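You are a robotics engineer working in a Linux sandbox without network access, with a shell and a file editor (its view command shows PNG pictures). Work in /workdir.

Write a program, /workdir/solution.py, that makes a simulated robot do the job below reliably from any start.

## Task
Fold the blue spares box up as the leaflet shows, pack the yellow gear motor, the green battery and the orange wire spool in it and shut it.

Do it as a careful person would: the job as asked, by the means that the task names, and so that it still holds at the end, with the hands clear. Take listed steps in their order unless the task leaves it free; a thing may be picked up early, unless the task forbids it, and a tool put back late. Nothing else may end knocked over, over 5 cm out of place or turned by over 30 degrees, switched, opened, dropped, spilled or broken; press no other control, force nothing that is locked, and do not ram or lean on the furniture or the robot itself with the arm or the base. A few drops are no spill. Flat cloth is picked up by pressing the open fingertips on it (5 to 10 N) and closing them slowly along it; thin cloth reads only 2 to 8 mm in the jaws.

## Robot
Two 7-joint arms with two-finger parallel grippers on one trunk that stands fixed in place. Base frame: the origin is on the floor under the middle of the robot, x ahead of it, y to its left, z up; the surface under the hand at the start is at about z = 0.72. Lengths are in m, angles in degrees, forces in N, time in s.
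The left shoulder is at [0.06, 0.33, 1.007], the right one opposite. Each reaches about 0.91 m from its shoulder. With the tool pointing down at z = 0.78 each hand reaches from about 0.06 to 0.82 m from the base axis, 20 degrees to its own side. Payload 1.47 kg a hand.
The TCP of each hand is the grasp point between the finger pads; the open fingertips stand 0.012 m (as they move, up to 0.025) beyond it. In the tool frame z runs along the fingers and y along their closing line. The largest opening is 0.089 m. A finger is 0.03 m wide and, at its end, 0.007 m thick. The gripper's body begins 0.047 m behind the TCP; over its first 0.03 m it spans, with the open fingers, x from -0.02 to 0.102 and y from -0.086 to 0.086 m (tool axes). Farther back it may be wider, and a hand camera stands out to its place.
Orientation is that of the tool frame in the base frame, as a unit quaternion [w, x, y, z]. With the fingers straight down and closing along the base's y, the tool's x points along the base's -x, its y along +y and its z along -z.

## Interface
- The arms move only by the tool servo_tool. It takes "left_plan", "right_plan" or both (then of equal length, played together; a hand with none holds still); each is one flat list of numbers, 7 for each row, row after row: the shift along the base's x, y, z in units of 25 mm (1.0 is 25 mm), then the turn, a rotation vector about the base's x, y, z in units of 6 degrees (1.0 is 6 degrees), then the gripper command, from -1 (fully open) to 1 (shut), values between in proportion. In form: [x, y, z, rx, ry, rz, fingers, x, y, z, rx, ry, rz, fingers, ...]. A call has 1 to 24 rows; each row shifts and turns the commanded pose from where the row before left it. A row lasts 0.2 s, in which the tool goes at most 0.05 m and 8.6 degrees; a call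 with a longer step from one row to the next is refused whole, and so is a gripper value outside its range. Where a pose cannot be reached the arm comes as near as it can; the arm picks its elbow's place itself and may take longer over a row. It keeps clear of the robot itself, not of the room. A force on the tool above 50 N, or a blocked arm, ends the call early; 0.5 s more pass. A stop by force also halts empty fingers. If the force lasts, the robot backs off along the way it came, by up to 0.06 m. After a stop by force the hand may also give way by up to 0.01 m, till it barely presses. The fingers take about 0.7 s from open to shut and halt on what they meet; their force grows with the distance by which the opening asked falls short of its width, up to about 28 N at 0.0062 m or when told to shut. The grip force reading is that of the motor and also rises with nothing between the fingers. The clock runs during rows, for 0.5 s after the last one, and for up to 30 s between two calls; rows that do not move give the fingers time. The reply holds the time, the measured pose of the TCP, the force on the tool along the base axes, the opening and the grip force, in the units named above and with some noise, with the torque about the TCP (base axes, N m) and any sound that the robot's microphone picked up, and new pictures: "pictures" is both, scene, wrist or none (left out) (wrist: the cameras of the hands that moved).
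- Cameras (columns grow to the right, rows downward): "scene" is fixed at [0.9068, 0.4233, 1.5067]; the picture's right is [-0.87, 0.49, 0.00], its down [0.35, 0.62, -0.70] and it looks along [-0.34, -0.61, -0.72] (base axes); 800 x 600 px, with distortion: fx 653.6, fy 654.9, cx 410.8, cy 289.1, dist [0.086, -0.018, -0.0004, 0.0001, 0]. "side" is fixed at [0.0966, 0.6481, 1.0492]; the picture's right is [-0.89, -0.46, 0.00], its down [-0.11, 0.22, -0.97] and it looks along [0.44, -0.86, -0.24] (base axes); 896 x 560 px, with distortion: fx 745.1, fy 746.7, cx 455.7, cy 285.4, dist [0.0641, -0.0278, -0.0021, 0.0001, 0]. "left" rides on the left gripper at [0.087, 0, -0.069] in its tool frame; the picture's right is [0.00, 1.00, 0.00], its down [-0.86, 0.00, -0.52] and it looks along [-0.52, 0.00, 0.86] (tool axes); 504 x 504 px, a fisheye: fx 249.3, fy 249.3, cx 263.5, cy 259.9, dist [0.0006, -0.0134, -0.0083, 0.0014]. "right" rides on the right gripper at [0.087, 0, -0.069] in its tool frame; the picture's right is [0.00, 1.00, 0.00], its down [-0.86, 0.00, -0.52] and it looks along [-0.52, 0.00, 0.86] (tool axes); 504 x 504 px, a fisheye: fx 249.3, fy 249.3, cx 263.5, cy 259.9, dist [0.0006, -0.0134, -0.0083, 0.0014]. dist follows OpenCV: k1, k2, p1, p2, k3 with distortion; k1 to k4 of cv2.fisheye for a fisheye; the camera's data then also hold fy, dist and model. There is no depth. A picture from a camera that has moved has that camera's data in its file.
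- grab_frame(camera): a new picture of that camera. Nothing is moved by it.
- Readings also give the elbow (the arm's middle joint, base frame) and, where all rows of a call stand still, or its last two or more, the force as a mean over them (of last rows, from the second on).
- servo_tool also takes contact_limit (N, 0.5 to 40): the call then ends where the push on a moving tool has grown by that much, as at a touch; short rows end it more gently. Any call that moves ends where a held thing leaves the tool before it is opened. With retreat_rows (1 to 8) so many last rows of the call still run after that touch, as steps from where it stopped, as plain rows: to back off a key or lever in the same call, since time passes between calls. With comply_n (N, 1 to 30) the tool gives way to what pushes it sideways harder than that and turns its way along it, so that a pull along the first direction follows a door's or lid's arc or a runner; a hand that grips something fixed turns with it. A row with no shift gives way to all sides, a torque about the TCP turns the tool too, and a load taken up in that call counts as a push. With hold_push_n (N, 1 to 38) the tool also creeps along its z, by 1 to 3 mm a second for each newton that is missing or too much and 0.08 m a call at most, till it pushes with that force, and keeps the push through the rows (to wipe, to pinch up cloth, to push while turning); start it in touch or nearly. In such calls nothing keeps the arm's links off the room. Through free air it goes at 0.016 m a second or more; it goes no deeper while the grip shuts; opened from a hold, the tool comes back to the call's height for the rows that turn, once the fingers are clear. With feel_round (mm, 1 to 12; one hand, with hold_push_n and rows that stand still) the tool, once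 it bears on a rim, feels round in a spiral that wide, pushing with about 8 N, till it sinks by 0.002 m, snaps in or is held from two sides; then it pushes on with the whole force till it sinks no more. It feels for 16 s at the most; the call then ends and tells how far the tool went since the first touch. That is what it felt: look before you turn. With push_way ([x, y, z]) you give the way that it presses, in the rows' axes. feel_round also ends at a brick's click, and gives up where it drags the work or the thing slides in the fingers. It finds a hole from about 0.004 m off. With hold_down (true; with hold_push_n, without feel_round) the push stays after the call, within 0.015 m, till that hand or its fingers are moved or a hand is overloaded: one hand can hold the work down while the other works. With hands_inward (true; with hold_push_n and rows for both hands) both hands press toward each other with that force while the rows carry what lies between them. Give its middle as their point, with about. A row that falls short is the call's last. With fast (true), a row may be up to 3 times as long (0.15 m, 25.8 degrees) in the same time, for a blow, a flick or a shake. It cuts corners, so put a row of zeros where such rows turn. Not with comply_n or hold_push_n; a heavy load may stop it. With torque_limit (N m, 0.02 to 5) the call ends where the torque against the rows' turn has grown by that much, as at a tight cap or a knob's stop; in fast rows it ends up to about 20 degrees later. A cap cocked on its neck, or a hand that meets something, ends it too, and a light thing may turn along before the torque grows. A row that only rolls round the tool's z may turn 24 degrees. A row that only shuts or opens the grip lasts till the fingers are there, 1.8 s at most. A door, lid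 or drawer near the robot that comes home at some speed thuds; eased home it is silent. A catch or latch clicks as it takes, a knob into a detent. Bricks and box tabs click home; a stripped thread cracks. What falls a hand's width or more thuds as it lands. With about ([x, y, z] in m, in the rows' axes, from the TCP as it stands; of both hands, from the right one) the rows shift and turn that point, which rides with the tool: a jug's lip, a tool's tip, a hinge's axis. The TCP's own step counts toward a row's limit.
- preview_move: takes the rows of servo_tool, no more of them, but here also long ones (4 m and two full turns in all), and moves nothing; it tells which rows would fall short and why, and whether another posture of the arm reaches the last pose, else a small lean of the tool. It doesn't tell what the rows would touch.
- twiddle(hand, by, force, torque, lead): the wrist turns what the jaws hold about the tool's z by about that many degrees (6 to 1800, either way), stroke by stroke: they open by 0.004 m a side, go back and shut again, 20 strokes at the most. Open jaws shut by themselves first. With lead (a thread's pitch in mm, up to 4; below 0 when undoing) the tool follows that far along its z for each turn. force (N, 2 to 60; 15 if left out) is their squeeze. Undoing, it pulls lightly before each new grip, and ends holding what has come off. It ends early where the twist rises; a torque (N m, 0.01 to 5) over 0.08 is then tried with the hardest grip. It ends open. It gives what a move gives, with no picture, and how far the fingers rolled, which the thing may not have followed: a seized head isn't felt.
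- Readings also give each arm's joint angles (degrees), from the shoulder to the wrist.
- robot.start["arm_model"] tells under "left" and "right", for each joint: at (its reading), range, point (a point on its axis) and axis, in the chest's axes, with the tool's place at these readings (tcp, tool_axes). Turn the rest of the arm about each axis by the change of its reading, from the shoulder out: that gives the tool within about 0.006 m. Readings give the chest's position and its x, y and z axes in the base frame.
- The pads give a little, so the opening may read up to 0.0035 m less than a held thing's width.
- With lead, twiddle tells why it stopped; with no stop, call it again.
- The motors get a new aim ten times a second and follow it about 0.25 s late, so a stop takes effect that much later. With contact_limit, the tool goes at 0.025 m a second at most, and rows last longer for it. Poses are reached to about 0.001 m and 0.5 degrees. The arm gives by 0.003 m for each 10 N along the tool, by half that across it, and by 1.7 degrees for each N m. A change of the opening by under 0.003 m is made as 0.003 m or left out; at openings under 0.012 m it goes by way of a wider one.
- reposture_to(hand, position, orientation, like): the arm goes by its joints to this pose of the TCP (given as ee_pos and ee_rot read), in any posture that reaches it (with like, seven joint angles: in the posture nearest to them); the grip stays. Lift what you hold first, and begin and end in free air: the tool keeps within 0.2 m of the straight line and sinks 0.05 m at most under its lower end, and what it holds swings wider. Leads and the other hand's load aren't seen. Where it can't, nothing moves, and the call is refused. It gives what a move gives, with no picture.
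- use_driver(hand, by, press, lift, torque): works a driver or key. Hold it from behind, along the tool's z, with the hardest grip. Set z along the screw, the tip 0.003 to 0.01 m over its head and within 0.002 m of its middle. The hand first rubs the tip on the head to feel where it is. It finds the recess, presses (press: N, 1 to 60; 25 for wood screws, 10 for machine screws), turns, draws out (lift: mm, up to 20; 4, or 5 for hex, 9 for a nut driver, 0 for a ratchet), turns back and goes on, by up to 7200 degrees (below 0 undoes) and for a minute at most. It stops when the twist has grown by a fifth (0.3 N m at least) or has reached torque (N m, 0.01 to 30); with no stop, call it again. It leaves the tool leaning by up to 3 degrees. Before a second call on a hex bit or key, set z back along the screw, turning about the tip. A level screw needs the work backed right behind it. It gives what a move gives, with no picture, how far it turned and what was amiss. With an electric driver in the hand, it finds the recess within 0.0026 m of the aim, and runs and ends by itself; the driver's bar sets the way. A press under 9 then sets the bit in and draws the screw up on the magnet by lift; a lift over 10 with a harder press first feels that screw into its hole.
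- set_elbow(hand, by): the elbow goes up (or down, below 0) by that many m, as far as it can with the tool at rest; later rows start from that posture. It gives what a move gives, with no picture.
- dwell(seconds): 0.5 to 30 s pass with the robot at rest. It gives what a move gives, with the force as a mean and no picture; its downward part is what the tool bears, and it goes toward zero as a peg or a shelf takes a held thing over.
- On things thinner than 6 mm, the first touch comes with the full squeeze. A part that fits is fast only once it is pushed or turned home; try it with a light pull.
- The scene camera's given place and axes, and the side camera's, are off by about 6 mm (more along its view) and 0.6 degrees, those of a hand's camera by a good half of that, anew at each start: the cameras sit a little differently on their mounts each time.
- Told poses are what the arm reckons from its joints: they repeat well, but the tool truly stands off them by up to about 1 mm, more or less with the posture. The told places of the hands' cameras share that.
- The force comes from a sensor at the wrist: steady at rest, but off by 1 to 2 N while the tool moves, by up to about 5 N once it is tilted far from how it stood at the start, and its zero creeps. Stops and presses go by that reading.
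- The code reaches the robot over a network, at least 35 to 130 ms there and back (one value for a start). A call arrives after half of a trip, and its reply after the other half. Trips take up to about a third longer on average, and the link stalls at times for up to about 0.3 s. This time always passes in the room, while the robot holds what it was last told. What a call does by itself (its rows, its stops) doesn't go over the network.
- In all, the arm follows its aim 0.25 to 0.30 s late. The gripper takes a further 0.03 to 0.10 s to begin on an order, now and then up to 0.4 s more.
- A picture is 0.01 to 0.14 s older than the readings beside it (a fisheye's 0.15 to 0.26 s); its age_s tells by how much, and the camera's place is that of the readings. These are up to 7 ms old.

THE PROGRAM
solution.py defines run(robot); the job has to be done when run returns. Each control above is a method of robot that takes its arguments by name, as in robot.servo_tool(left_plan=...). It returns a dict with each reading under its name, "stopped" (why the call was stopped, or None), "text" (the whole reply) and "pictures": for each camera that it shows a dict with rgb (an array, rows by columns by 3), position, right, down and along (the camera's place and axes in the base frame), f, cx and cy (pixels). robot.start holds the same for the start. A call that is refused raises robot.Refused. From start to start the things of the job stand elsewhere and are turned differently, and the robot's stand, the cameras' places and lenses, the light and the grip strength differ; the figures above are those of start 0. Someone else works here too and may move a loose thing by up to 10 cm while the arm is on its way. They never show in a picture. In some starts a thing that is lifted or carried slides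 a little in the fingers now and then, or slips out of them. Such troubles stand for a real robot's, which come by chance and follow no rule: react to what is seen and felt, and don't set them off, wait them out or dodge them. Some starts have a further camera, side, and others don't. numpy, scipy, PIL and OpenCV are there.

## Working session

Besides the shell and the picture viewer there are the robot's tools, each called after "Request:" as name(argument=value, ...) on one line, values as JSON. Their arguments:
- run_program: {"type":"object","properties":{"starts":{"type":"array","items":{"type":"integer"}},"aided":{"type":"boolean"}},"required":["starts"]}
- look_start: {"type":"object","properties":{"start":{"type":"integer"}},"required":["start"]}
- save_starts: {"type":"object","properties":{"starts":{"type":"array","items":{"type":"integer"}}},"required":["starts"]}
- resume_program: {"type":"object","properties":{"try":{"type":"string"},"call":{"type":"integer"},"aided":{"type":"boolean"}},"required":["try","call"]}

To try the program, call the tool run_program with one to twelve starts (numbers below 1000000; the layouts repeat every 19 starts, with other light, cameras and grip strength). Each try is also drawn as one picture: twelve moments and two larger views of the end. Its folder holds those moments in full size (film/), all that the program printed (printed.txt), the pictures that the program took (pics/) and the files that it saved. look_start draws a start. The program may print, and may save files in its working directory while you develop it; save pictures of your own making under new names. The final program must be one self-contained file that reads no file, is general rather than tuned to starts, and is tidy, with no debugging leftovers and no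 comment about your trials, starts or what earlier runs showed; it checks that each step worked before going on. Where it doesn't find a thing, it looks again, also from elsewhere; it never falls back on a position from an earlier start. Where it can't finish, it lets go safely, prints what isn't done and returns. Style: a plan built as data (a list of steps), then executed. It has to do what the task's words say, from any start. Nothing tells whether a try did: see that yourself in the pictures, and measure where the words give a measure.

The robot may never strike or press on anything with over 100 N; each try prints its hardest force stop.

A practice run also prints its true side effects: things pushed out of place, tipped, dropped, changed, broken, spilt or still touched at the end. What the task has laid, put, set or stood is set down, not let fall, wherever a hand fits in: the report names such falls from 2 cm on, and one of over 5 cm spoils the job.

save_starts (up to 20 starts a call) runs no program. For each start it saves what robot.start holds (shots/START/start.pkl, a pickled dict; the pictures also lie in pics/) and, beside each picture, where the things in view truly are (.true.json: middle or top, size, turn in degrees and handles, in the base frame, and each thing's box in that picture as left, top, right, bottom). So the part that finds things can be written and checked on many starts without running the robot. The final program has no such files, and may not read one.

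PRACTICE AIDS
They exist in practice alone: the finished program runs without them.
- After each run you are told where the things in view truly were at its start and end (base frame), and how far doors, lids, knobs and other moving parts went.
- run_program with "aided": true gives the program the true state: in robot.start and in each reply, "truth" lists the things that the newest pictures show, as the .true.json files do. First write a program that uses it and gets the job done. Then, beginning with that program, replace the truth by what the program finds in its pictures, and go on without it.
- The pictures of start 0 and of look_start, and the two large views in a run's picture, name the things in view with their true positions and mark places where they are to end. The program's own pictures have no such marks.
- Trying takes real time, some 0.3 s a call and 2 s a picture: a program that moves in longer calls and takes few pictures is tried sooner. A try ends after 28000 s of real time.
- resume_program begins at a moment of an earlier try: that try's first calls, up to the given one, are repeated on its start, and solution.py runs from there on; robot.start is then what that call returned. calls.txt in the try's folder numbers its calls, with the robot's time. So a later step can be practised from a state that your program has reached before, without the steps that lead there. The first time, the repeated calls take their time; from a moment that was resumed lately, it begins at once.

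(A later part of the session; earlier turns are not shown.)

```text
truly, parts that move: blue spares box back wall turns from 90 (shut) to 0 (open) degrees: -0 at the start, -0.2 to 90.9 on the way, 87.3 at the end; blue spares box lid turns from 90 (shut) to 0 (open) degrees: -0 at the start, -2.3 to 95.9 on the way, 95.9 at the end; blue spares box left back ear turns from 90 (shut) to 0 (open) degrees: 0 at the start, -48 to 160.4 on the way, 91 at the end; blue spares box left lid wing turns from 90 (shut) to 0 (open) degrees: 0 at the start, 0 to 154.4 on the way, 91.3 at the end; blue spares box right back ear turns from 90 (shut) to 0 (open) degrees: 0 at the start, -56.7 to 164.6 on the way, 91 at the end; blue spares box right lid wing turns from 90 (shut) to 0 (open) degrees: 0 at the start, 0 to 157.3 on the way, 93.2 at the end; blue spares box left side turns from 90 (shut) to 0 (open) degrees: 0 at the start, 0 to 151.4 on the way, 90.3 at the end; blue spares box lid flap turns from 90 (shut) to 0 (open) degrees: 0 at the start, 0 to 104.7 on the way, 83.6 at the end

start 34: the program ran to its end; ended at 1273 s after 730 calls; force stops 0; side effects: none; picture: runs/058_start34/film.png
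truly, at the start (base frame, m): blue spares box middle [0.517, 0.193, 0.721], turned 99.0 degrees; yellow gear motor middle [0.497, -0.051, 0.735], turned -41.0 degrees; blue spares box inside top [0.515, 0.193, 0.723], turned 99.0 degrees; green battery middle [0.561, -0.109, 0.733], turned -131.0 degrees; orange wire spool middle [0.626, -0.166, 0.738], turned -131.0 degrees; picking tray middle [0.562, -0.11, 0.724], turned -131.0 degrees; blue spares box back wall middle [0.436, 0.181, 0.721], turned to -0.0 degrees (shut 90.0, open 0.0); blue spares box lid middle [0.36, 0.17, 0.721], turned to -0.0 degrees (shut 90.0, open 0.0); blue spares box right back ear middle [0.421, 0.282, 0.721], turned to 0.0 degrees (shut 90.0, open 0.0); blue spares box right lid wing middle [0.343, 0.26, 0.721], turned to 0.0 degrees (shut 90.0, open 0.0); blue spares box right side middle [0.502, 0.294, 0.721], turned to 0.0 degrees (shut 90.0, open 0.0); blue spares box left back ear middle [0.452, 0.08, 0.721], turned to 0.0 degrees (shut 90.0, open 0.0); blue spares box left lid wing middle [0.371, 0.078, 0.721], turned to 0.0 degrees (shut 90.0, open 0.0); blue spares box lid flap middle [0.288, 0.159, 0.721], turned to -0.0 degrees (shut 90.0, open 0.0); blue spares box left side middle [0.532, 0.092, 0.721], turned to -0.0 degrees (shut 90.0, open 0.0); blue spares box front wall middle [0.598, 0.205, 0.721], turned to -0.0 degrees (shut 90.0, open 0.0)
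truly, at the end (base frame, m): blue spares box middle [0.484, 0.154, 0.721], turned 10.0 degrees; yellow gear motor middle [0.435, 0.147, 0.734], turned 9.0 degrees; blue spares box inside top [0.484, 0.155, 0.723], turned 10.0 degrees; green battery middle [0.532, 0.165, 0.732], turned -80.0 degrees; orange wire spool middle [0.485, 0.155, 0.737], turned -122.0 degrees; picking tray middle [0.562, -0.11, 0.724], turned -131.0 degrees; blue spares box wall top middle [0.495, 0.096, 0.763], turned to 82.7 degrees (shut 90.0, open 0.0); blue spares box left front ear middle [0.44, 0.087, 0.742], turned to 89.5 degrees (shut 90.0, open 0.0); blue spares box front wall middle [0.495, 0.093, 0.742], turned to 89.3 degrees (shut 90.0, open 0.0); blue spares box inner wall middle [0.494, 0.1, 0.743], turned to 96.3 degrees (shut 90.0, open 0.0); blue spares box lid flap middle [0.493, 0.104, 0.74], turned to 83.4 degrees (shut 90.0, open 0.0); blue spares box right front ear middle [0.549, 0.106, 0.742], turned to 89.5 degrees (shut 90.0, open 0.0); blue spares box left side middle [0.404, 0.14, 0.742], turned to 90.3 degrees (shut 90.0, open 0.0); blue spares box left lid wing middle [0.409, 0.146, 0.744], turned to 93.4 degrees (shut 90.0, open 0.0); blue spares box lid middle [0.483, 0.161, 0.759], turned to 96.0 degrees (shut 90.0, open 0.0); blue spares box back wall middle [0.474, 0.215, 0.742], turned to 87.3 degrees (shut 90.0, open 0.0)
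truly, parts that move: blue spares box back wall turns from 90 (shut) to 0 (open) degrees: -0 at the start, -0 to 90.9 on the way, 87.3 at the end; blue spares box lid turns from 90 (shut) to 0 (open) degrees: -0 at the start, -2.5 to 96 on the way, 96 at the end; blue spares box right back ear turns from 90 (shut) to 0 (open) degrees: 0 at the start, -55.4 to 161.6 on the way, 91.7 at the end; blue spares box right lid wing turns from 90 (shut) to 0 (open) degrees: 0 at the start, 0 to 157.5 on the way, 93.5 at the end; blue spares box right side turns from 90 (shut) to 0 (open) degrees: 0 at the start, 0 to 153.5 on the way, 90.3 at the end; blue spares box left back ear turns from 90 (shut) to 0 (open) degrees: 0 at the start, -55.6 to 165.8 on the way, 90.8 at the end; blue spares box left lid wing turns from 90 (shut) to 0 (open) degrees: 0 at the start, 0 to 157.5 on the way, 93.4 at the end; blue spares box lid flap turns from 90 (shut) to 0 (open) degrees: -0 at the start, -0 to 100.5 on the way, 83.4 at the end

start 35: the program ran to its end; ended at 1246 s after 729 calls; force stops 0; side effects: none; picture: runs/058_start35/film.png
truly, at the start (base frame, m): blue spares box middle [0.495, 0.175, 0.721], turned 36.0 degrees; yellow gear motor middle [0.381, -0.097, 0.735], turned -18.0 degrees; blue spares box inside top [0.494, 0.176, 0.723], turned 36.0 degrees; green battery middle [0.462, -0.125, 0.733], turned -108.0 degrees; orange wire spool middle [0.545, -0.152, 0.738], turned -108.0 degrees; blue spares box right side middle [0.578, 0.235, 0.721], turned to 0.0 degrees (shut 90.0, open 0.0); blue spares box right back ear middle [0.53, 0.3, 0.721], turned to 0.0 degrees (shut 90.0, open 0.0); picking tray middle [0.464, -0.126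, 0.724], turned -108.0 degrees; blue spares box right front ear middle [0.627, 0.167, 0.721], turned to -0.0 degrees (shut 90.0, open 0.0); blue spares box back wall middle [0.447, 0.241, 0.721], turned to -0.0 degrees (shut 90.0, open 0.0); blue spares box right lid wing middle [0.475, 0.36, 0.721], turned to 0.0 degrees (shut 90.0, open 0.0); box leaflet middle [0.807, 0.2, 0.853], turned -73.0 degrees; blue spares box front wall middle [0.544, 0.108, 0.721], turned to -0.0 degrees (shut 90.0, open 0.0); blue spares box lid middle [0.402, 0.303, 0.721], turned to -0.0 degrees (shut 90.0, open 0.0); blue spares box wall top middle [0.558, 0.089, 0.721], turned to -0.0 degrees (shut 90.0, open 0.0); blue spares box inner wall middle [0.571, 0.07, 0.721], turned to 0.0 degrees (shut 90.0, open 0.0)
truly, at the end (base frame, m): blue spares box middle [0.591, 0.06, 0.721], turned 23.0 degrees; yellow gear motor middle [0.545, 0.043, 0.734], turned 23.0 degrees; blue spares box inside top [0.59, 0.061, 0.723], turned 23.0 degrees; green battery middle [0.635, 0.082, 0.732], turned -67.0 degrees; orange wire spool middle [0.589, 0.063, 0.737], turned -115.0 degrees; picking tray middle [0.464, -0.126, 0.724], turned -108.0 degrees; blue spares box left front ear middle [0.563, -0.016, 0.742], turned to 89.5 degrees (shut 90.0, open 0.0); blue spares box left side middle [0.516, 0.027, 0.742], turned to 90.0 degrees (shut 90.0, open 0.0); blue spares box left lid wing middle [0.519, 0.034, 0.744], turned to 92.9 degrees (shut 90.0, open 0.0); blue spares box wall top middle [0.614, 0.006, 0.763], turned to 83.5 degrees (shut 90.0, open 0.0); blue spares box front wall middle [0.616, 0.003, 0.742], turned to 89.3 degrees (shut 90.0, open 0.0); blue spares box inner wall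 middle [0.613, 0.009, 0.743], turned to 95.4 degrees (shut 90.0, open 0.0); blue spares box lid flap middle [0.611, 0.013, 0.74], turned to 84.1 degrees (shut 90.0, open 0.0); blue spares box lid middle [0.588, 0.066, 0.759], turned to 95.5 degrees (shut 90.0, open 0.0); blue spares box left back ear middle [0.515, 0.088, 0.742], turned to 94.1 degrees (shut 90.0, open 0.0); blue spares box right front ear middle [0.665, 0.028, 0.742], turned to 89.5 degrees (shut 90.0, open 0.0)
truly, parts that move: blue spares box right side turns from 90 (shut) to 0 (open) degrees: 0 at the start, 0 to 156.1 on the way, 90.1 at the end; blue spares box right back ear turns from 90 (shut) to 0 (open) degrees: 0 at the start, -63.5 to 162.5 on the way, 91.6 at the end; blue spares box right front ear turns from 90 (shut) to 0 (open) degrees: -0 at the start, -63.5 to 152.2 on the way, 89.5 at the end; blue spares box back wall turns from 90 (shut) to 0 (open) degrees: -0 at the start, -0.1 to 90.9 on the way, 87.8 at the end; blue spares box right lid wing turns from 90 (shut) to 0 (open) degrees: 0 at the start, 0 to 155 on the way, 91.6 at the end; blue spares box front wall turns from 90 (shut) to 0 (open) degrees: -0 at the start, -0 to 91.3 on the way, 89.3 at the end; blue spares box lid turns from 90 (shut) to 0 (open) degrees: -0 at the start, -2.7 to 95.5 on the way, 95.5 at the end; blue spares box wall top turns from 90 (shut) to 0 (open) degrees: -0 at the start, -0.9 to 98.3 on the way, 83.5 at the end

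start 36: the program ran to its end; ended at 1458 s after 838 calls; force stops 0; side effects: none; picture: runs/058_start36/film.png
truly, at the start (base frame, m): blue spares box middle [0.452, 0.123, 0.721], turned 111.0 degrees; yellow gear motor middle [0.353, -0.284, 0.735], turned 70.0 degrees; blue spares box inside top [0.45, 0.122, 0.723], turned 111.0 degrees; green battery middle [0.385, -0.204, 0.733], turned -20.0 degrees; orange wire spool middle [0.415, -0.123, 0.738], turned -20.0 degrees; blue spares box front wall middle [0.529, 0.152, 0.721], turned to -0.0 degrees (shut 90.0, open 0.0); blue spares box wall top middle [0.551, 0.161, 0.721], turned to -0.0 degrees (shut 90.0, open 0.0); blue spares box inner wall middle [0.573, 0.169, 0.721], turned to 0.0 degrees (shut 90.0, open 0.0); blue spares box right side middle [0.416, 0.218, 0.721], turned to 0.0 degrees (shut 90.0, open 0.0); blue spares box left side middle [0.488, 0.027, 0.721], turned to 0.0 degrees (shut 90.0, open 0.0); blue spares box right front ear middle [0.494, 0.248, 0.721], turned to -0.0 degrees (shut 90.0, open 0.0); blue spares box left front ear middle [0.567, 0.058, 0.721], turned to -0.0 degrees (shut 90.0, open 0.0); blue spares box back wall middle [0.375, 0.094, 0.721], turned to -0.0 degrees (shut 90.0, open 0.0); blue spares box right back ear middle [0.34, 0.189, 0.721], turned to 0.0 degrees (shut 90.0, open 0.0); blue spares box left back ear middle [0.412, -0.001, 0.721], turned to 0.0 degrees (shut 90.0, open 0.0); blue spares box lid middle [0.303, 0.066, 0.721], turned to -0.0 degrees (shut 90.0, open 0.0)
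truly, at the end (base frame, m): blue spares box middle [0.501, 0.118, 0.721], turned -172.0 degrees; yellow gear motor middle [0.549, 0.122, 0.734], turned 9.0 degrees; blue spares box inside top [0.501, 0.116, 0.723], turned -172.0 degrees; green battery middle [0.453, 0.109, 0.732], turned 96.0 degrees; orange wire spool middle [0.503, 0.116, 0.737], turned -4.0 degrees; picking tray middle [0.385, -0.202, 0.724], turned -20.0 degrees; blue spares box wall top middle [0.493, 0.176, 0.763], turned to 82.5 degrees (shut 90.0, open 0.0); blue spares box right front ear middle [0.438, 0.168, 0.742], turned to 89.5 degrees (shut 90.0, open 0.0); blue spares box front wall middle [0.493, 0.179, 0.742], turned to 89.3 degrees (shut 90.0, open 0.0); blue spares box inner wall middle [0.494, 0.172, 0.743], turned to 96.4 degrees (shut 90.0, open 0.0); blue spares box lid flap middle [0.494, 0.167, 0.74], turned to 83.4 degrees (shut 90.0, open 0.0); blue spares box left front ear middle [0.548, 0.183, 0.742], turned to 89.5 degrees (shut 90.0, open 0.0); blue spares box lid middle [0.502, 0.111, 0.759], turned to 96.1 degrees (shut 90.0, open 0.0); blue spares box right side middle [0.42, 0.107, 0.742], turned to 90.3 degrees (shut 90.0, open 0.0); blue spares box right lid wing middle [0.426, 0.102, 0.744], turned to 91.6 degrees (shut 90.0, open 0.0); blue spares box left side middle [0.582, 0.128, 0.742], turned to 90.3 degrees (shut 90.0, open 0.0)
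truly, parts that move: blue spares box front wall turns from 90 (shut) to 0 (open) degrees: -0 at the start, -0.1 to 91.3 on the way, 89.3 at the end; blue spares box wall top turns from 90 (shut) to 0 (open) degrees: -0 at the start, -0.6 to 98.4 on the way, 82.5 at the end; blue spares box inner wall turns from 90 (shut) to 0 (open) degrees: 0 at the start, -0.3 to 107.5 on the way, 96.4 at the end; blue spares box right side turns from 90 (shut) to 0 (open) degrees: 0 at the start, 0 to 152.4 on the way, 90.3 at the end; blue spares box left side turns from 90 (shut) to 0 (open) degrees: 0 at the start, 0 to 151.5 on the way, 90.3 at the end; blue spares box right front ear turns from 90 (shut) to 0 (open) degrees: -0 at the start, -51.7 to 153.4 on the way, 89.5 at the end; blue spares box left front ear turns from 90 (shut) to 0 (open) degrees: -0 at the start, -48.4 to 153.1 on the way, 89.5 at the end; blue spares box back wall turns from 90 (shut) to 0 (open) degrees: -0 at the start, -0.1 to 90.8 on the way, 87.2 at the end
pack the yellow gear motor: reposture_to was refused: it found no way there; nothing moved
pack the yellow gear motor: reposture_to was refused: it found no way there; nothing moved
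pack the orange wire spool: the orange wire spool does not lie in its place

start 37: the program ran to its end; ended at 591 s after 354 calls; force stops 0; side effects: none; picture: runs/058_start37/film.png
truly, at the start (base frame, m): blue spares box middle [0.394, 0.276, 0.721], turned -44.0 degrees; yellow gear motor middle [0.267, 0.053, 0.735], turned -22.0 degrees; blue spares box inside top [0.396, 0.277, 0.723], turned -44.0 degrees; green battery middle [0.346, 0.019, 0.733], turned -112.0 degrees; orange wire spool middle [0.427, -0.014, 0.738], turned -112.0 degrees; blue spares box lid middle [0.506, 0.39, 0.721], turned to -0.0 degrees (shut 90.0, open 0.0); blue spares box left lid wing middle [0.442, 0.456, 0.721], turned to 0.0 degrees (shut 90.0, open 0.0); blue spares box back wall middle [0.452, 0.335, 0.721], turned to -0.0 degrees (shut 90.0, open 0.0); blue spares box left back ear middle [0.379, 0.405, 0.721], turned to 0.0 degrees (shut 90.0, open 0.0); blue spares box lid flap middle [0.557, 0.442, 0.721], turned to 0.0 degrees (shut 90.0, open 0.0); blue spares box right lid wing middle [0.573, 0.327, 0.721], turned to 0.0 degrees (shut 90.0, open 0.0); blue spares box right back ear middle [0.524, 0.263, 0.721], turned to 0.0 degrees (shut 90.0, open 0.0); blue spares box left side middle [0.321, 0.347, 0.721], turned to 0.0 degrees (shut 90.0, open 0.0); picking tray middle [0.348, 0.018, 0.724], turned -112.0 degrees; box leaflet middle [0.676, 0.106, 0.853], turned -96.0 degrees; blue spares box right side middle [0.467, 0.204, 0.721], turned to 0.0 degrees (shut 90.0, open 0.0)
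truly, at the end (base frame, m): blue spares box middle [0.441, 0.237, 0.721], turned 1.0 degrees; yellow gear motor middle [0.267, 0.053, 0.735], turned -22.0 degrees; blue spares box inside top [0.441, 0.239, 0.723], turned 1.0 degrees; green battery middle [0.346, 0.019, 0.733], turned -112.0 degrees; orange wire spool middle [0.427, -0.014, 0.738], turned -112.0 degrees; picking tray middle [0.348, 0.018, 0.724], turned -112.0 degrees; blue spares box lid flap middle [0.437, 0.469, 0.721], turned to -0.0 degrees (shut 90.0, open 0.0); blue spares box inner wall middle [0.443, 0.107, 0.722], turned to -0.0 degrees (shut 90.0, open 0.0); blue spares box wall top middle [0.442, 0.131, 0.722], turned to -0.0 degrees (shut 90.0, open 0.0); blue spares box lid middle [0.438, 0.396, 0.722], turned to -0.0 degrees (shut 90.0, open 0.0); blue spares box left front ear middle [0.382, 0.177, 0.746], turned to 88.3 degrees (shut 90.0, open 0.0); blue spares box left lid wing middle [0.346, 0.397, 0.722], turned to 0.0 degrees (shut 90.0, open 0.0); blue spares box front wall middle [0.442, 0.155, 0.722], turned to 0.2 degrees (shut 90.0, open 0.0); blue spares box right lid wing middle [0.53, 0.4, 0.722], turned to -0.0 degrees (shut 90.0, open 0.0); blue spares box right front ear middle [0.501, 0.18, 0.746], turned to 90.8 degrees (shut 90.0, open 0.0); box leaflet middle [0.676, 0.106, 0.853], turned -96.0 degrees
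truly, parts that move: blue spares box lid turns from 90 (shut) to 0 (open) degrees: -0 at the start, -0.1 to -0 on the way, -0 at the end; blue spares box left lid wing turns from 90 (shut) to 0 (open) degrees: 0 at the start, 0 to 0 on the way, 0 at the end; blue spares box back wall turns from 90 (shut) to 0 (open) degrees: -0 at the start, -0.1 to 0.3 on the way, 0 at the end; blue spares box left back ear turns from 90 (shut) to 0 (open) degrees: 0 at the start, -50 to 0.2 on the way, -24.8 at the end; blue spares box lid flap turns from 90 (shut) to 0 (open) degrees: 0 at the start, 0 to 0 on the way, -0 at the end; blue spares box right lid wing turns from 90 (shut) to 0 (open) degrees: 0 at the start, 0 to 0 on the way, -0 at the end; blue spares box right back ear turns from 90 (shut) to 0 (open) degrees: 0 at the start, -57.1 to 164.8 on the way, 97.2 at the end; blue spares box left side turns from 90 (shut) to 0 (open) degrees: 0 at the start, 0 to 151.9 on the way, 80.4 at the end
fold the left back ear in: reposture_to was refused: it found no way there; nothing moved
fold the left back ear in: reposture_to was refused: it found no way there; nothing moved
fold the left back ear in: reposture_to was refused: it found no way there; nothing moved
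fold the left back ear in: reposture_to was refused: it found no way there; nothing moved
Stopped because reposture_to was refused: it found no way there; nothing moved. Not done: fold the left back ear in; square the right side; square the left side; roll the front wall over and lock it; fold the back wall up; lay the lid back; fold the right wing; fold the left wing; fold the tuck; stand the back wall up again; pack the yellow gear motor; pack the green battery; pack the orange wire spool; shut the lid

start 38: the program ran to its end; ended at 1299 s after 762 calls; force stops 0; side effects: none; picture: runs/058_start38/film.png
truly, at the start (base frame, m): blue spares box middle [0.554, 0.058, 0.721], turned 180.0 degrees; yellow gear motor middle [0.482, -0.351, 0.735], turned 15.0 degrees; blue spares box inside top [0.554, 0.056, 0.723], turned 180.0 degrees; green battery middle [0.566, -0.33, 0.733], turned -75.0 degrees; orange wire spool middle [0.65, -0.308, 0.738], turned -75.0 degrees; blue spares box right side middle [0.452, 0.058, 0.721], turned to 0.0 degrees (shut 90.0, open 0.0); blue spares box right front ear middle [0.452, 0.142, 0.721], turned to -0.0 degrees (shut 90.0, open 0.0); blue spares box right back ear middle [0.452, -0.023, 0.721], turned to 0.0 degrees (shut 90.0, open 0.0); blue spares box front wall middle [0.554, 0.14, 0.721], turned to -0.0 degrees (shut 90.0, open 0.0); blue spares box wall top middle [0.555, 0.164, 0.721], turned to -0.0 degrees (shut 90.0, open 0.0); picking tray middle [0.568, -0.33, 0.724], turned -75.0 degrees; blue spares box back wall middle [0.554, -0.024, 0.721], turned to -0.0 degrees (shut 90.0, open 0.0); blue spares box inner wall middle [0.555, 0.188, 0.721], turned to 0.0 degrees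 (shut 90.0, open 0.0); blue spares box lid flap middle [0.553, -0.174, 0.721], turned to 0.0 degrees (shut 90.0, open 0.0); blue spares box right lid wing middle [0.461, -0.103, 0.721], turned to 0.0 degrees (shut 90.0, open 0.0); blue spares box left side middle [0.656, 0.058, 0.721], turned to 0.0 degrees (shut 90.0, open 0.0)
truly, at the end (base frame, m): blue spares box middle [0.569, -0.144, 0.721], turned 2.0 degrees; yellow gear motor middle [0.52, -0.142, 0.734], turned 2.0 degrees; blue spares box inside top [0.569, -0.142, 0.723], turned 2.0 degrees; green battery middle [0.617, -0.139, 0.732], turned -88.0 degrees; orange wire spool middle [0.569, -0.14, 0.737], turned -74.0 degrees; blue spares box left front ear middle [0.515, -0.204, 0.742], turned to 89.5 degrees (shut 90.0, open 0.0); blue spares box wall top middle [0.571, -0.202, 0.763], turned to 82.2 degrees (shut 90.0, open 0.0); picking tray middle [0.568, -0.33, 0.724], turned -75.0 degrees; blue spares box left side middle [0.487, -0.146, 0.742], turned to 90.3 degrees (shut 90.0, open 0.0); blue spares box front wall middle [0.571, -0.205, 0.742], turned to 89.3 degrees (shut 90.0, open 0.0); blue spares box left lid wing middle [0.492, -0.141, 0.744], turned to 92.3 degrees (shut 90.0, open 0.0); blue spares box inner wall middle [0.571, -0.198, 0.743], turned to 96.7 degrees (shut 90.0, open 0.0); blue spares box lid flap middle [0.57, -0.194, 0.74], turned to 83.6 degrees (shut 90.0, open 0.0); blue spares box lid middle [0.569, -0.137, 0.759], turned to 95.9 degrees (shut 90.0, open 0.0); blue spares box right front ear middle [0.626, -0.2, 0.742], turned to 89.5 degrees (shut 90.0, open 0.0); blue spares box left back ear middle [0.509, -0.088, 0.742], turned to 91.8 degrees (shut 90.0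, open 0.0)
truly, parts that move: blue spares box right side turns from 90 (shut) to 0 (open) degrees: 0 at the start, 0 to 152.7 on the way, 90.3 at the end; blue spares box right front ear turns from 90 (shut) to 0 (open) degrees: -0 at the start, -52.9 to 153.2 on the way, 89.5 at the end; blue spares box right back ear turns from 90 (shut) to 0 (open) degrees: 0 at the start, -52.8 to 161.7 on the way, 91.3 at the end; blue spares box front wall turns from 90 (shut) to 0 (open) degrees: -0 at the start, -0.1 to 91.4 on the way, 89.3 at the end; blue spares box wall top turns from 90 (shut) to 0 (open) degrees: -0 at the start, -0.7 to 98.3 on the way, 82.2 at the end; blue spares box back wall turns from 90 (shut) to 0 (open) degrees: -0 at the start, -0.3 to 90.9 on the way, 87.4 at the end; blue spares box inner wall turns from 90 (shut) to 0 (open) degrees: 0 at the start, -0.4 to 107.3 on the way, 96.7 at the end; blue spares box lid flap turns from 90 (shut) to 0 (open) degrees: 0 at the start, 0 to 107.6 on the way, 83.6 at the end

start 39: the program ran to its end; ended at 1466 s after 811 calls; force stops 0; side effects: none; picture: runs/058_start39/film.png
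truly, at the start (base frame, m): blue spares box middle [0.404, 0.122, 0.721], turned 5.0 degrees; yellow gear motor middle [0.504, -0.145, 0.735], turned -154.0 degrees; blue spares box inside top [0.404, 0.123, 0.723], turned 5.0 degrees; green battery middle [0.426, -0.182, 0.733], turned 116.0 degrees; orange wire spool middle [0.348, -0.22, 0.738], turned 116.0 degrees; blue spares box right side middle [0.506, 0.131, 0.721], turned to 0.0 degrees (shut 90.0, open 0.0); blue spares box front wall middle [0.411, 0.04, 0.721], turned to -0.0 degrees (shut 90.0, open 0.0); blue spares box right front ear middle [0.513, 0.047, 0.721], turned to -0.0 degrees (shut 90.0, open 0.0); blue spares box wall top middle [0.413, 0.016, 0.721], turned to -0.0 degrees (shut 90.0, open 0.0); blue spares box back wall middle [0.397, 0.204, 0.721], turned to -0.0 degrees (shut 90.0, open 0.0); blue spares box right back ear middle [0.499, 0.212, 0.721], turned to 0.0 degrees (shut 90.0, open 0.0); blue spares box inner wall middle [0.415, -0.007, 0.721], turned to 0.0 degrees (shut 90.0, open 0.0); blue spares box left side middle [0.302, 0.113, 0.721], turned to 0.0 degrees (shut 90.0, open 0.0); blue spares box left front ear middle [0.31, 0.029, 0.721], turned to -0.0 degrees (shut 90.0, open 0.0); box leaflet middle [0.703, 0.026, 0.853], turned -90.0 degrees; picking tray middle [0.424, -0.183, 0.724], turned 116.0 degrees
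truly, at the end (base frame, m): blue spares box middle [0.493, 0.208, 0.721], turned 20.0 degrees; yellow gear motor middle [0.446, 0.194, 0.734], turned -160.0 degrees; blue spares box inside top [0.492, 0.209, 0.723], turned 20.0 degrees; green battery middle [0.538, 0.226, 0.732], turned 110.0 degrees; orange wire spool middle [0.494, 0.211, 0.737], turned 26.0 degrees; picking tray middle [0.423, -0.178, 0.724], turned 117.0 degrees; blue spares box left front ear middle [0.46, 0.134, 0.742], turned to 89.5 degrees (shut 90.0, open 0.0); blue spares box wall top middle [0.513, 0.152, 0.763], turned to 82.3 degrees (shut 90.0, open 0.0); box leaflet middle [0.703, 0.026, 0.853], turned -90.0 degrees; blue spares box front wall middle [0.514, 0.149, 0.742], turned to 89.3 degrees (shut 90.0, open 0.0); blue spares box inner wall middle [0.511, 0.156, 0.743], turned to 96.6 degrees (shut 90.0, open 0.0); blue spares box lid flap middle [0.51, 0.16, 0.74], turned to 83.4 degrees (shut 90.0, open 0.0); blue spares box left side middle [0.416, 0.18, 0.742], turned to 90.1 degrees (shut 90.0, open 0.0); blue spares box left lid wing middle [0.419, 0.187, 0.744], turned to 91.4 degrees (shut 90.0, open 0.0); blue spares box lid middle [0.491, 0.214, 0.759], turned to 96.1 degrees (shut 90.0, open 0.0); blue spares box right front ear middle [0.565, 0.171, 0.742], turned to 89.5 degrees (shut 90.0, open 0.0)
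truly, parts that move: blue spares box right side turns from 90 (shut) to 0 (open) degrees: 0 at the start, 0 to 157.5 on the way, 90.2 at the end; blue spares box front wall turns from 90 (shut) to 0 (open) degrees: -0 at the start, -0 to 91.4 on the way, 89.3 at the end; blue spares box right front ear turns from 90 (shut) to 0 (open) degrees: -0 at the start, -68.5 to 148.6 on the way, 89.5 at the end; blue spares box wall top turns from 90 (shut) to 0 (open) degrees: -0 at the start, -0.7 to 98.3 on the way, 82.3 at the end; blue spares box back wall turns from 90 (shut) to 0 (open) degrees: -0 at the start, -0.3 to 90.9 on the way, 87.3 at the end; blue spares box right back ear turns from 90 (shut) to 0 (open) degrees: 0 at the start, -68.5 to 164.2 on the way, 90.5 at the end; blue spares box inner wall turns from 90 (shut) to 0 (open) degrees: 0 at the start, -0.4 to 108.7 on the way, 96.6 at the end; blue spares box left side turns from 90 (shut) to 0 (open) degrees: 0 at the start, 0 to 153 on the way, 90.1 at the end
pack the orange wire spool: the left arm was stopped: stopped in row 13 (left hand): the held thing left the tool; the commanded pose is now the measured one

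start 40: the program ran to its end; ended at 1261 s after 729 calls; force stops 0; side effects: none; picture: runs/058_start40/film.png
truly, at the start (base frame, m): blue spares box middle [0.482, 0.108, 0.721], turned 54.0 degrees; yellow gear motor middle [0.619, -0.111, 0.735], turned -169.0 degrees; blue spares box inside top [0.481, 0.109, 0.723], turned 54.0 degrees; green battery middle [0.534, -0.125, 0.733], turned 101.0 degrees; orange wire spool middle [0.448, -0.142, 0.738], turned 101.0 degrees; picking tray middle [0.532, -0.126, 0.724], turned 101.0 degrees; blue spares box left front ear middle [0.49, -0.024, 0.721], turned to -0.0 degrees (shut 90.0, open 0.0); blue spares box back wall middle [0.416, 0.156, 0.721], turned to -0.0 degrees (shut 90.0, open 0.0); blue spares box lid middle [0.353, 0.202, 0.721], turned to -0.0 degrees (shut 90.0, open 0.0); blue spares box right back ear middle [0.476, 0.238, 0.721], turned to 0.0 degrees (shut 90.0, open 0.0); blue spares box right lid wing middle [0.406, 0.278, 0.721], turned to 0.0 degrees (shut 90.0, open 0.0); blue spares box left side middle [0.422, 0.025, 0.721], turned to 0.0 degrees (shut 90.0, open 0.0); blue spares box right side middle [0.542, 0.19, 0.721], turned to 0.0 degrees (shut 90.0, open 0.0); blue spares box left back ear middle [0.356, 0.074, 0.721], turned to 0.0 degrees (shut 90.0, open 0.0); blue spares box left lid wing middle [0.297, 0.129, 0.721], turned to 0.0 degrees (shut 90.0, open 0.0); blue spares box lid flap middle [0.295, 0.245, 0.721], turned to 0.0 degrees (shut 90.0, open 0.0)
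truly, at the end (base frame, m): blue spares box middle [0.565, 0.115, 0.721], turned 27.0 degrees; yellow gear motor middle [0.522, 0.095, 0.734], turned -153.0 degrees; blue spares box inside top [0.564, 0.117, 0.723], turned 27.0 degrees; green battery middle [0.61, 0.14, 0.732], turned 117.0 degrees; orange wire spool middle [0.566, 0.118, 0.737], turned 98.0 degrees; picking tray middle [0.532, -0.126, 0.724], turned 101.0 degrees; blue spares box left front ear middle [0.542, 0.038, 0.742], turned to 89.5 degrees (shut 90.0, open 0.0); blue spares box left side middle [0.493, 0.078, 0.742], turned to 89.8 degrees (shut 90.0, open 0.0); blue spares box left lid wing middle [0.495, 0.085, 0.744], turned to 92.1 degrees (shut 90.0, open 0.0); blue spares box wall top middle [0.592, 0.063, 0.763], turned to 82.2 degrees (shut 90.0, open 0.0); blue spares box front wall middle [0.594, 0.061, 0.742], turned to 89.3 degrees (shut 90.0, open 0.0); blue spares box inner wall middle [0.59, 0.067, 0.743], turned to 96.7 degrees (shut 90.0, open 0.0); blue spares box lid flap middle [0.588, 0.071, 0.74], turned to 83.6 degrees (shut 90.0, open 0.0); blue spares box lid middle [0.562, 0.122, 0.759], turned to 95.9 degrees (shut 90.0, open 0.0); blue spares box left back ear middle [0.487, 0.14, 0.742], turned to 90.6 degrees (shut 90.0, open 0.0); blue spares box right front ear middle [0.642, 0.089, 0.742], turned to 89.5 degrees (shut 90.0, open 0.0)
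truly, parts that move: blue spares box left front ear turns from 90 (shut) to 0 (open) degrees: -0 at the start, -48.7 to 152.2 on the way, 89.5 at the end; blue spares box back wall turns from 90 (shut) to 0 (open) degrees: -0 at the start, -0.1 to 90.8 on the way, 87.4 at the end; blue spares box lid turns from 90 (shut) to 0 (open) degrees: -0 at the start, -3.4 to 95.9 on the way, 95.9 at the end; blue spares box right back ear turns from 90 (shut) to 0 (open) degrees: 0 at the start, -55.3 to 161.7 on the way, 92.7 at the end; blue spares box right lid wing turns from 90 (shut) to 0 (open) degrees: 0 at the start, 0 to 160.4 on the way, 94.9 at the end; blue spares box left side turns from 90 (shut) to 0 (open) degrees: 0 at the start, 0 to 151.5 on the way, 89.8 at the end; blue spares box right side turns from 90 (shut) to 0 (open) degrees: 0 at the start, 0 to 153.6 on the way, 89.9 at the end; blue spares box left back ear turns from 90 (shut) to 0 (open) degrees: 0 at the start, -48.6 to 158.8 on the way, 90.6 at the end

start 41: the program ran to its end; ended at 1258 s after 739 calls; force stops 0; side effects: none; picture: runs/058_start41/film.png
truly, at the start (base frame, m): blue spares box middle [0.444, 0.013, 0.721], turned -54.0 degrees; yellow gear motor middle [0.548, -0.174, 0.735], turned -103.0 degrees; blue spares box inside top [0.445, 0.014, 0.723], turned -54.0 degrees; green battery middle [0.526, -0.257, 0.733], turned 167.0 degrees; orange wire spool middle [0.506, -0.341, 0.738], turned 167.0 degrees; blue spares box right back ear middle [0.57, -0.021, 0.721], turned to 0.0 degrees (shut 90.0, open 0.0); blue spares box back wall middle [0.51, 0.062, 0.721], turned to -0.0 degrees (shut 90.0, open 0.0); blue spares box right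 lid wing middle [0.629, 0.034, 0.721], turned to 0.0 degrees (shut 90.0, open 0.0); blue spares box lid middle [0.572, 0.107, 0.721], turned to -0.0 degrees (shut 90.0, open 0.0); blue spares box right side middle [0.504, -0.069, 0.721], turned to 0.0 degrees (shut 90.0, open 0.0); blue spares box lid flap middle [0.631, 0.15, 0.721], turned to 0.0 degrees (shut 90.0, open 0.0); blue spares box left lid wing middle [0.52, 0.183, 0.721], turned to 0.0 degrees (shut 90.0, open 0.0); blue spares box left back ear middle [0.449, 0.143, 0.721], turned to 0.0 degrees (shut 90.0, open 0.0); blue spares box left side middle [0.383, 0.096, 0.721], turned to 0.0 degrees (shut 90.0, open 0.0); blue spares box right front ear middle [0.436, -0.119, 0.721], turned to -0.0 degrees (shut 90.0, open 0.0); blue spares box front wall middle [0.377, -0.035, 0.721], turned to -0.0 degrees (shut 90.0, open 0.0)
truly, at the end (base frame, m): blue spares box middle [0.578, 0.017, 0.721], turned 22.0 degrees; yellow gear motor middle [0.529, 0.001, 0.734], turned -158.0 degrees; blue spares box inside top [0.577, 0.019, 0.723], turned 22.0 degrees; green battery middle [0.621, 0.038, 0.732], turned 112.0 degrees; orange wire spool middle [0.577, 0.02, 0.737], turned 162.0 degrees; picking tray middle [0.526, -0.259, 0.724], turned 167.0 degrees; blue spares box left front ear middle [0.549, -0.058, 0.742], turned to 89.5 degrees (shut 90.0, open 0.0); blue spares box left side middle [0.502, -0.014, 0.742], turned to 90.3 degrees (shut 90.0, open 0.0); blue spares box left lid wing middle [0.505, -0.007, 0.744], turned to 92.5 degrees (shut 90.0, open 0.0); blue spares box wall top middle [0.6, -0.037, 0.763], turned to 82.6 degrees (shut 90.0, open 0.0); blue spares box front wall middle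 [0.601, -0.04, 0.742], turned to 89.3 degrees (shut 90.0, open 0.0); blue spares box inner wall middle [0.599, -0.033, 0.743], turned to 96.3 degrees (shut 90.0, open 0.0); blue spares box lid flap middle [0.597, -0.029, 0.74], turned to 83.7 degrees (shut 90.0, open 0.0); blue spares box lid middle [0.575, 0.023, 0.759], turned to 95.8 degrees (shut 90.0, open 0.0); blue spares box left back ear middle [0.502, 0.048, 0.742], turned to 92.4 degrees (shut 90.0, open 0.0); blue spares box right front ear middle [0.652, -0.015, 0.742], turned to 89.5 degrees (shut 90.0, open 0.0)
truly, parts that move: blue spares box right back ear turns from 90 (shut) to 0 (open) degrees: 0 at the start, -68.5 to 165.1 on the way, 92.7 at the end; blue spares box back wall turns from 90 (shut) to 0 (open) degrees: -0 at the start, -0.1 to 91 on the way, 87.5 at the end; blue spares box right lid wing turns from 90 (shut) to 0 (open) degrees: 0 at the start, 0 to 156.7 on the way, 92.9 at the end; blue spares box lid turns from 90 (shut) to 0 (open) degrees: -0 at the start, -2.8 to 95.8 on the way, 95.8 at the end; blue spares box right side turns from 90 (shut) to 0 (open) degrees: 0 at the start, 0 to 157.6 on the way, 90.1 at the end; blue spares box lid flap turns from 90 (shut) to 0 (open) degrees: 0 at the start, 0 to 106 on the way, 83.7 at the end; blue spares box left lid wing turns from 90 (shut) to 0 (open) degrees: 0 at the start, 0 to 155.9 on the way, 92.5 at the end; blue spares box left back ear turns from 90 (shut) to 0 (open) degrees: 0 at the start, -48.8 to 163 on the way, 92.4 at the end

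start 42: the program ran to its end; ended at 1294 s after 743 calls; force stops 0; side effects: none; picture: runs/058_start42/film.png
truly, at the start (base frame, m): blue spares box middle [0.489, 0.028, 0.721], turned 43.0 degrees; yellow gear motor middle [0.61, -0.225, 0.735], turned -180.0 degrees; blue spares box inside top [0.488, 0.03, 0.723], turned 43.0 degrees; green battery middle [0.524, -0.223, 0.733], turned 90.0 degrees; orange wire spool middle [0.437, -0.224, 0.738], turned 90.0 degrees; blue spares box back wall middle [0.433, 0.088, 0.721], turned to -0.0 degrees (shut 90.0, open 0.0); picking tray middle [0.522, -0.223, 0.724], turned 90.0 degrees; blue spares box right back ear middle [0.507, 0.158, 0.721], turned to 0.0 degrees (shut 90.0, open 0.0); blue spares box left back ear middle [0.359, 0.017, 0.721], turned to 0.0 degrees (shut 90.0, open 0.0); blue spares box right side middle [0.564, 0.099, 0.721], turned to 0.0 degrees (shut 90.0, open 0.0); blue spares box lid middle [0.38, 0.144, 0.721], turned to -0.0 degrees (shut 90.0, open 0.0); blue spares box left side middle [0.415, -0.042, 0.721], turned to 0.0 degrees (shut 90.0, open 0.0); blue spares box front wall middle [0.546, -0.031, 0.721], turned to -0.0 degrees (shut 90.0, open 0.0); blue spares box right lid wing middle [0.445, 0.209, 0.721], turned to 0.0 degrees (shut 90.0, open 0.0); blue spares box left lid wing middle [0.311, 0.082, 0.721], turned to 0.0 degrees (shut 90.0, open 0.0); blue spares box wall top middle [0.562, -0.049, 0.721], turned to -0.0 degrees (shut 90.0, open 0.0)
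truly, at the end (base frame, m): blue spares box middle [0.54, -0.052, 0.721], turned 14.0 degrees; yellow gear motor middle [0.494, -0.062, 0.734], turned -165.0 degrees; blue spares box inside top [0.54, -0.051, 0.723], turned 14.0 degrees; green battery middle [0.588, -0.037, 0.732], turned 104.0 degrees; orange wire spool middle [0.542, -0.05, 0.737], turned 104.0 degrees; picking tray middle [0.522, -0.223, 0.724], turned 90.0 degrees; blue spares box left front ear middle [0.5, -0.122, 0.742], turned to 89.5 degrees (shut 90.0, open 0.0); blue spares box wall top middle [0.554, -0.109, 0.763], turned to 82.6 degrees (shut 90.0, open 0.0); blue spares box front wall middle [0.555, -0.112, 0.742], turned to 89.3 degrees (shut 90.0, open 0.0); blue spares box left side middle [0.461, -0.072, 0.742], turned to 90.4 degrees (shut 90.0, open 0.0); blue spares box inner wall middle [0.553, -0.105, 0.743], turned to 96.3 degrees (shut 90.0, open 0.0); blue spares box left lid wing middle [0.465, -0.066, 0.744], turned to 92.4 degrees (shut 90.0, open 0.0); blue spares box lid flap middle [0.552, -0.101, 0.74], turned to 83.8 degrees (shut 90.0, open 0.0); blue spares box lid middle [0.538, -0.046, 0.759], turned to 95.7 degrees (shut 90.0, open 0.0); blue spares box right front ear middle [0.608, -0.095, 0.742], turned to 89.5 degrees (shut 90.0, open 0.0); blue spares box left back ear middle [0.47, -0.011, 0.742], turned to 92.9 degrees (shut 90.0, open 0.0)
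truly, parts that move: blue spares box back wall turns from 90 (shut) to 0 (open) degrees: -0 at the start, -0.1 to 90.9 on the way, 87.6 at the end; blue spares box right back ear turns from 90 (shut) to 0 (open) degrees: 0 at the start, -68 to 163.1 on the way, 92.9 at the end; blue spares box left back ear turns from 90 (shut) to 0 (open) degrees: 0 at the start, -51.5 to 165.6 on the way, 92.9 at the end; blue spares box right side turns from 90 (shut) to 0 (open) degrees: 0 at the start, 0 to 157.4 on the way, 90.5 at the end; blue spares box lid turns from 90 (shut) to 0 (open) degrees: -0 at the start, -3.4 to 95.7 on the way, 95.7 at the end; blue spares box left side turns from 90 (shut) to 0 (open) degrees: 0 at the start, 0 to 152.3 on the way, 90.4 at the end; blue spares box front wall turns from 90 (shut) to 0 (open) degrees: -0 at the start, -0 to 91.4 on the way, 89.3 at the end; blue spares box right lid wing turns from 90 (shut) to 0 (open) degrees: 0 at the start, 0 to 157.2 on the way, 93.1 at the end
pack the orange wire spool: reposture_to was refused: it found no way there; nothing moved
```

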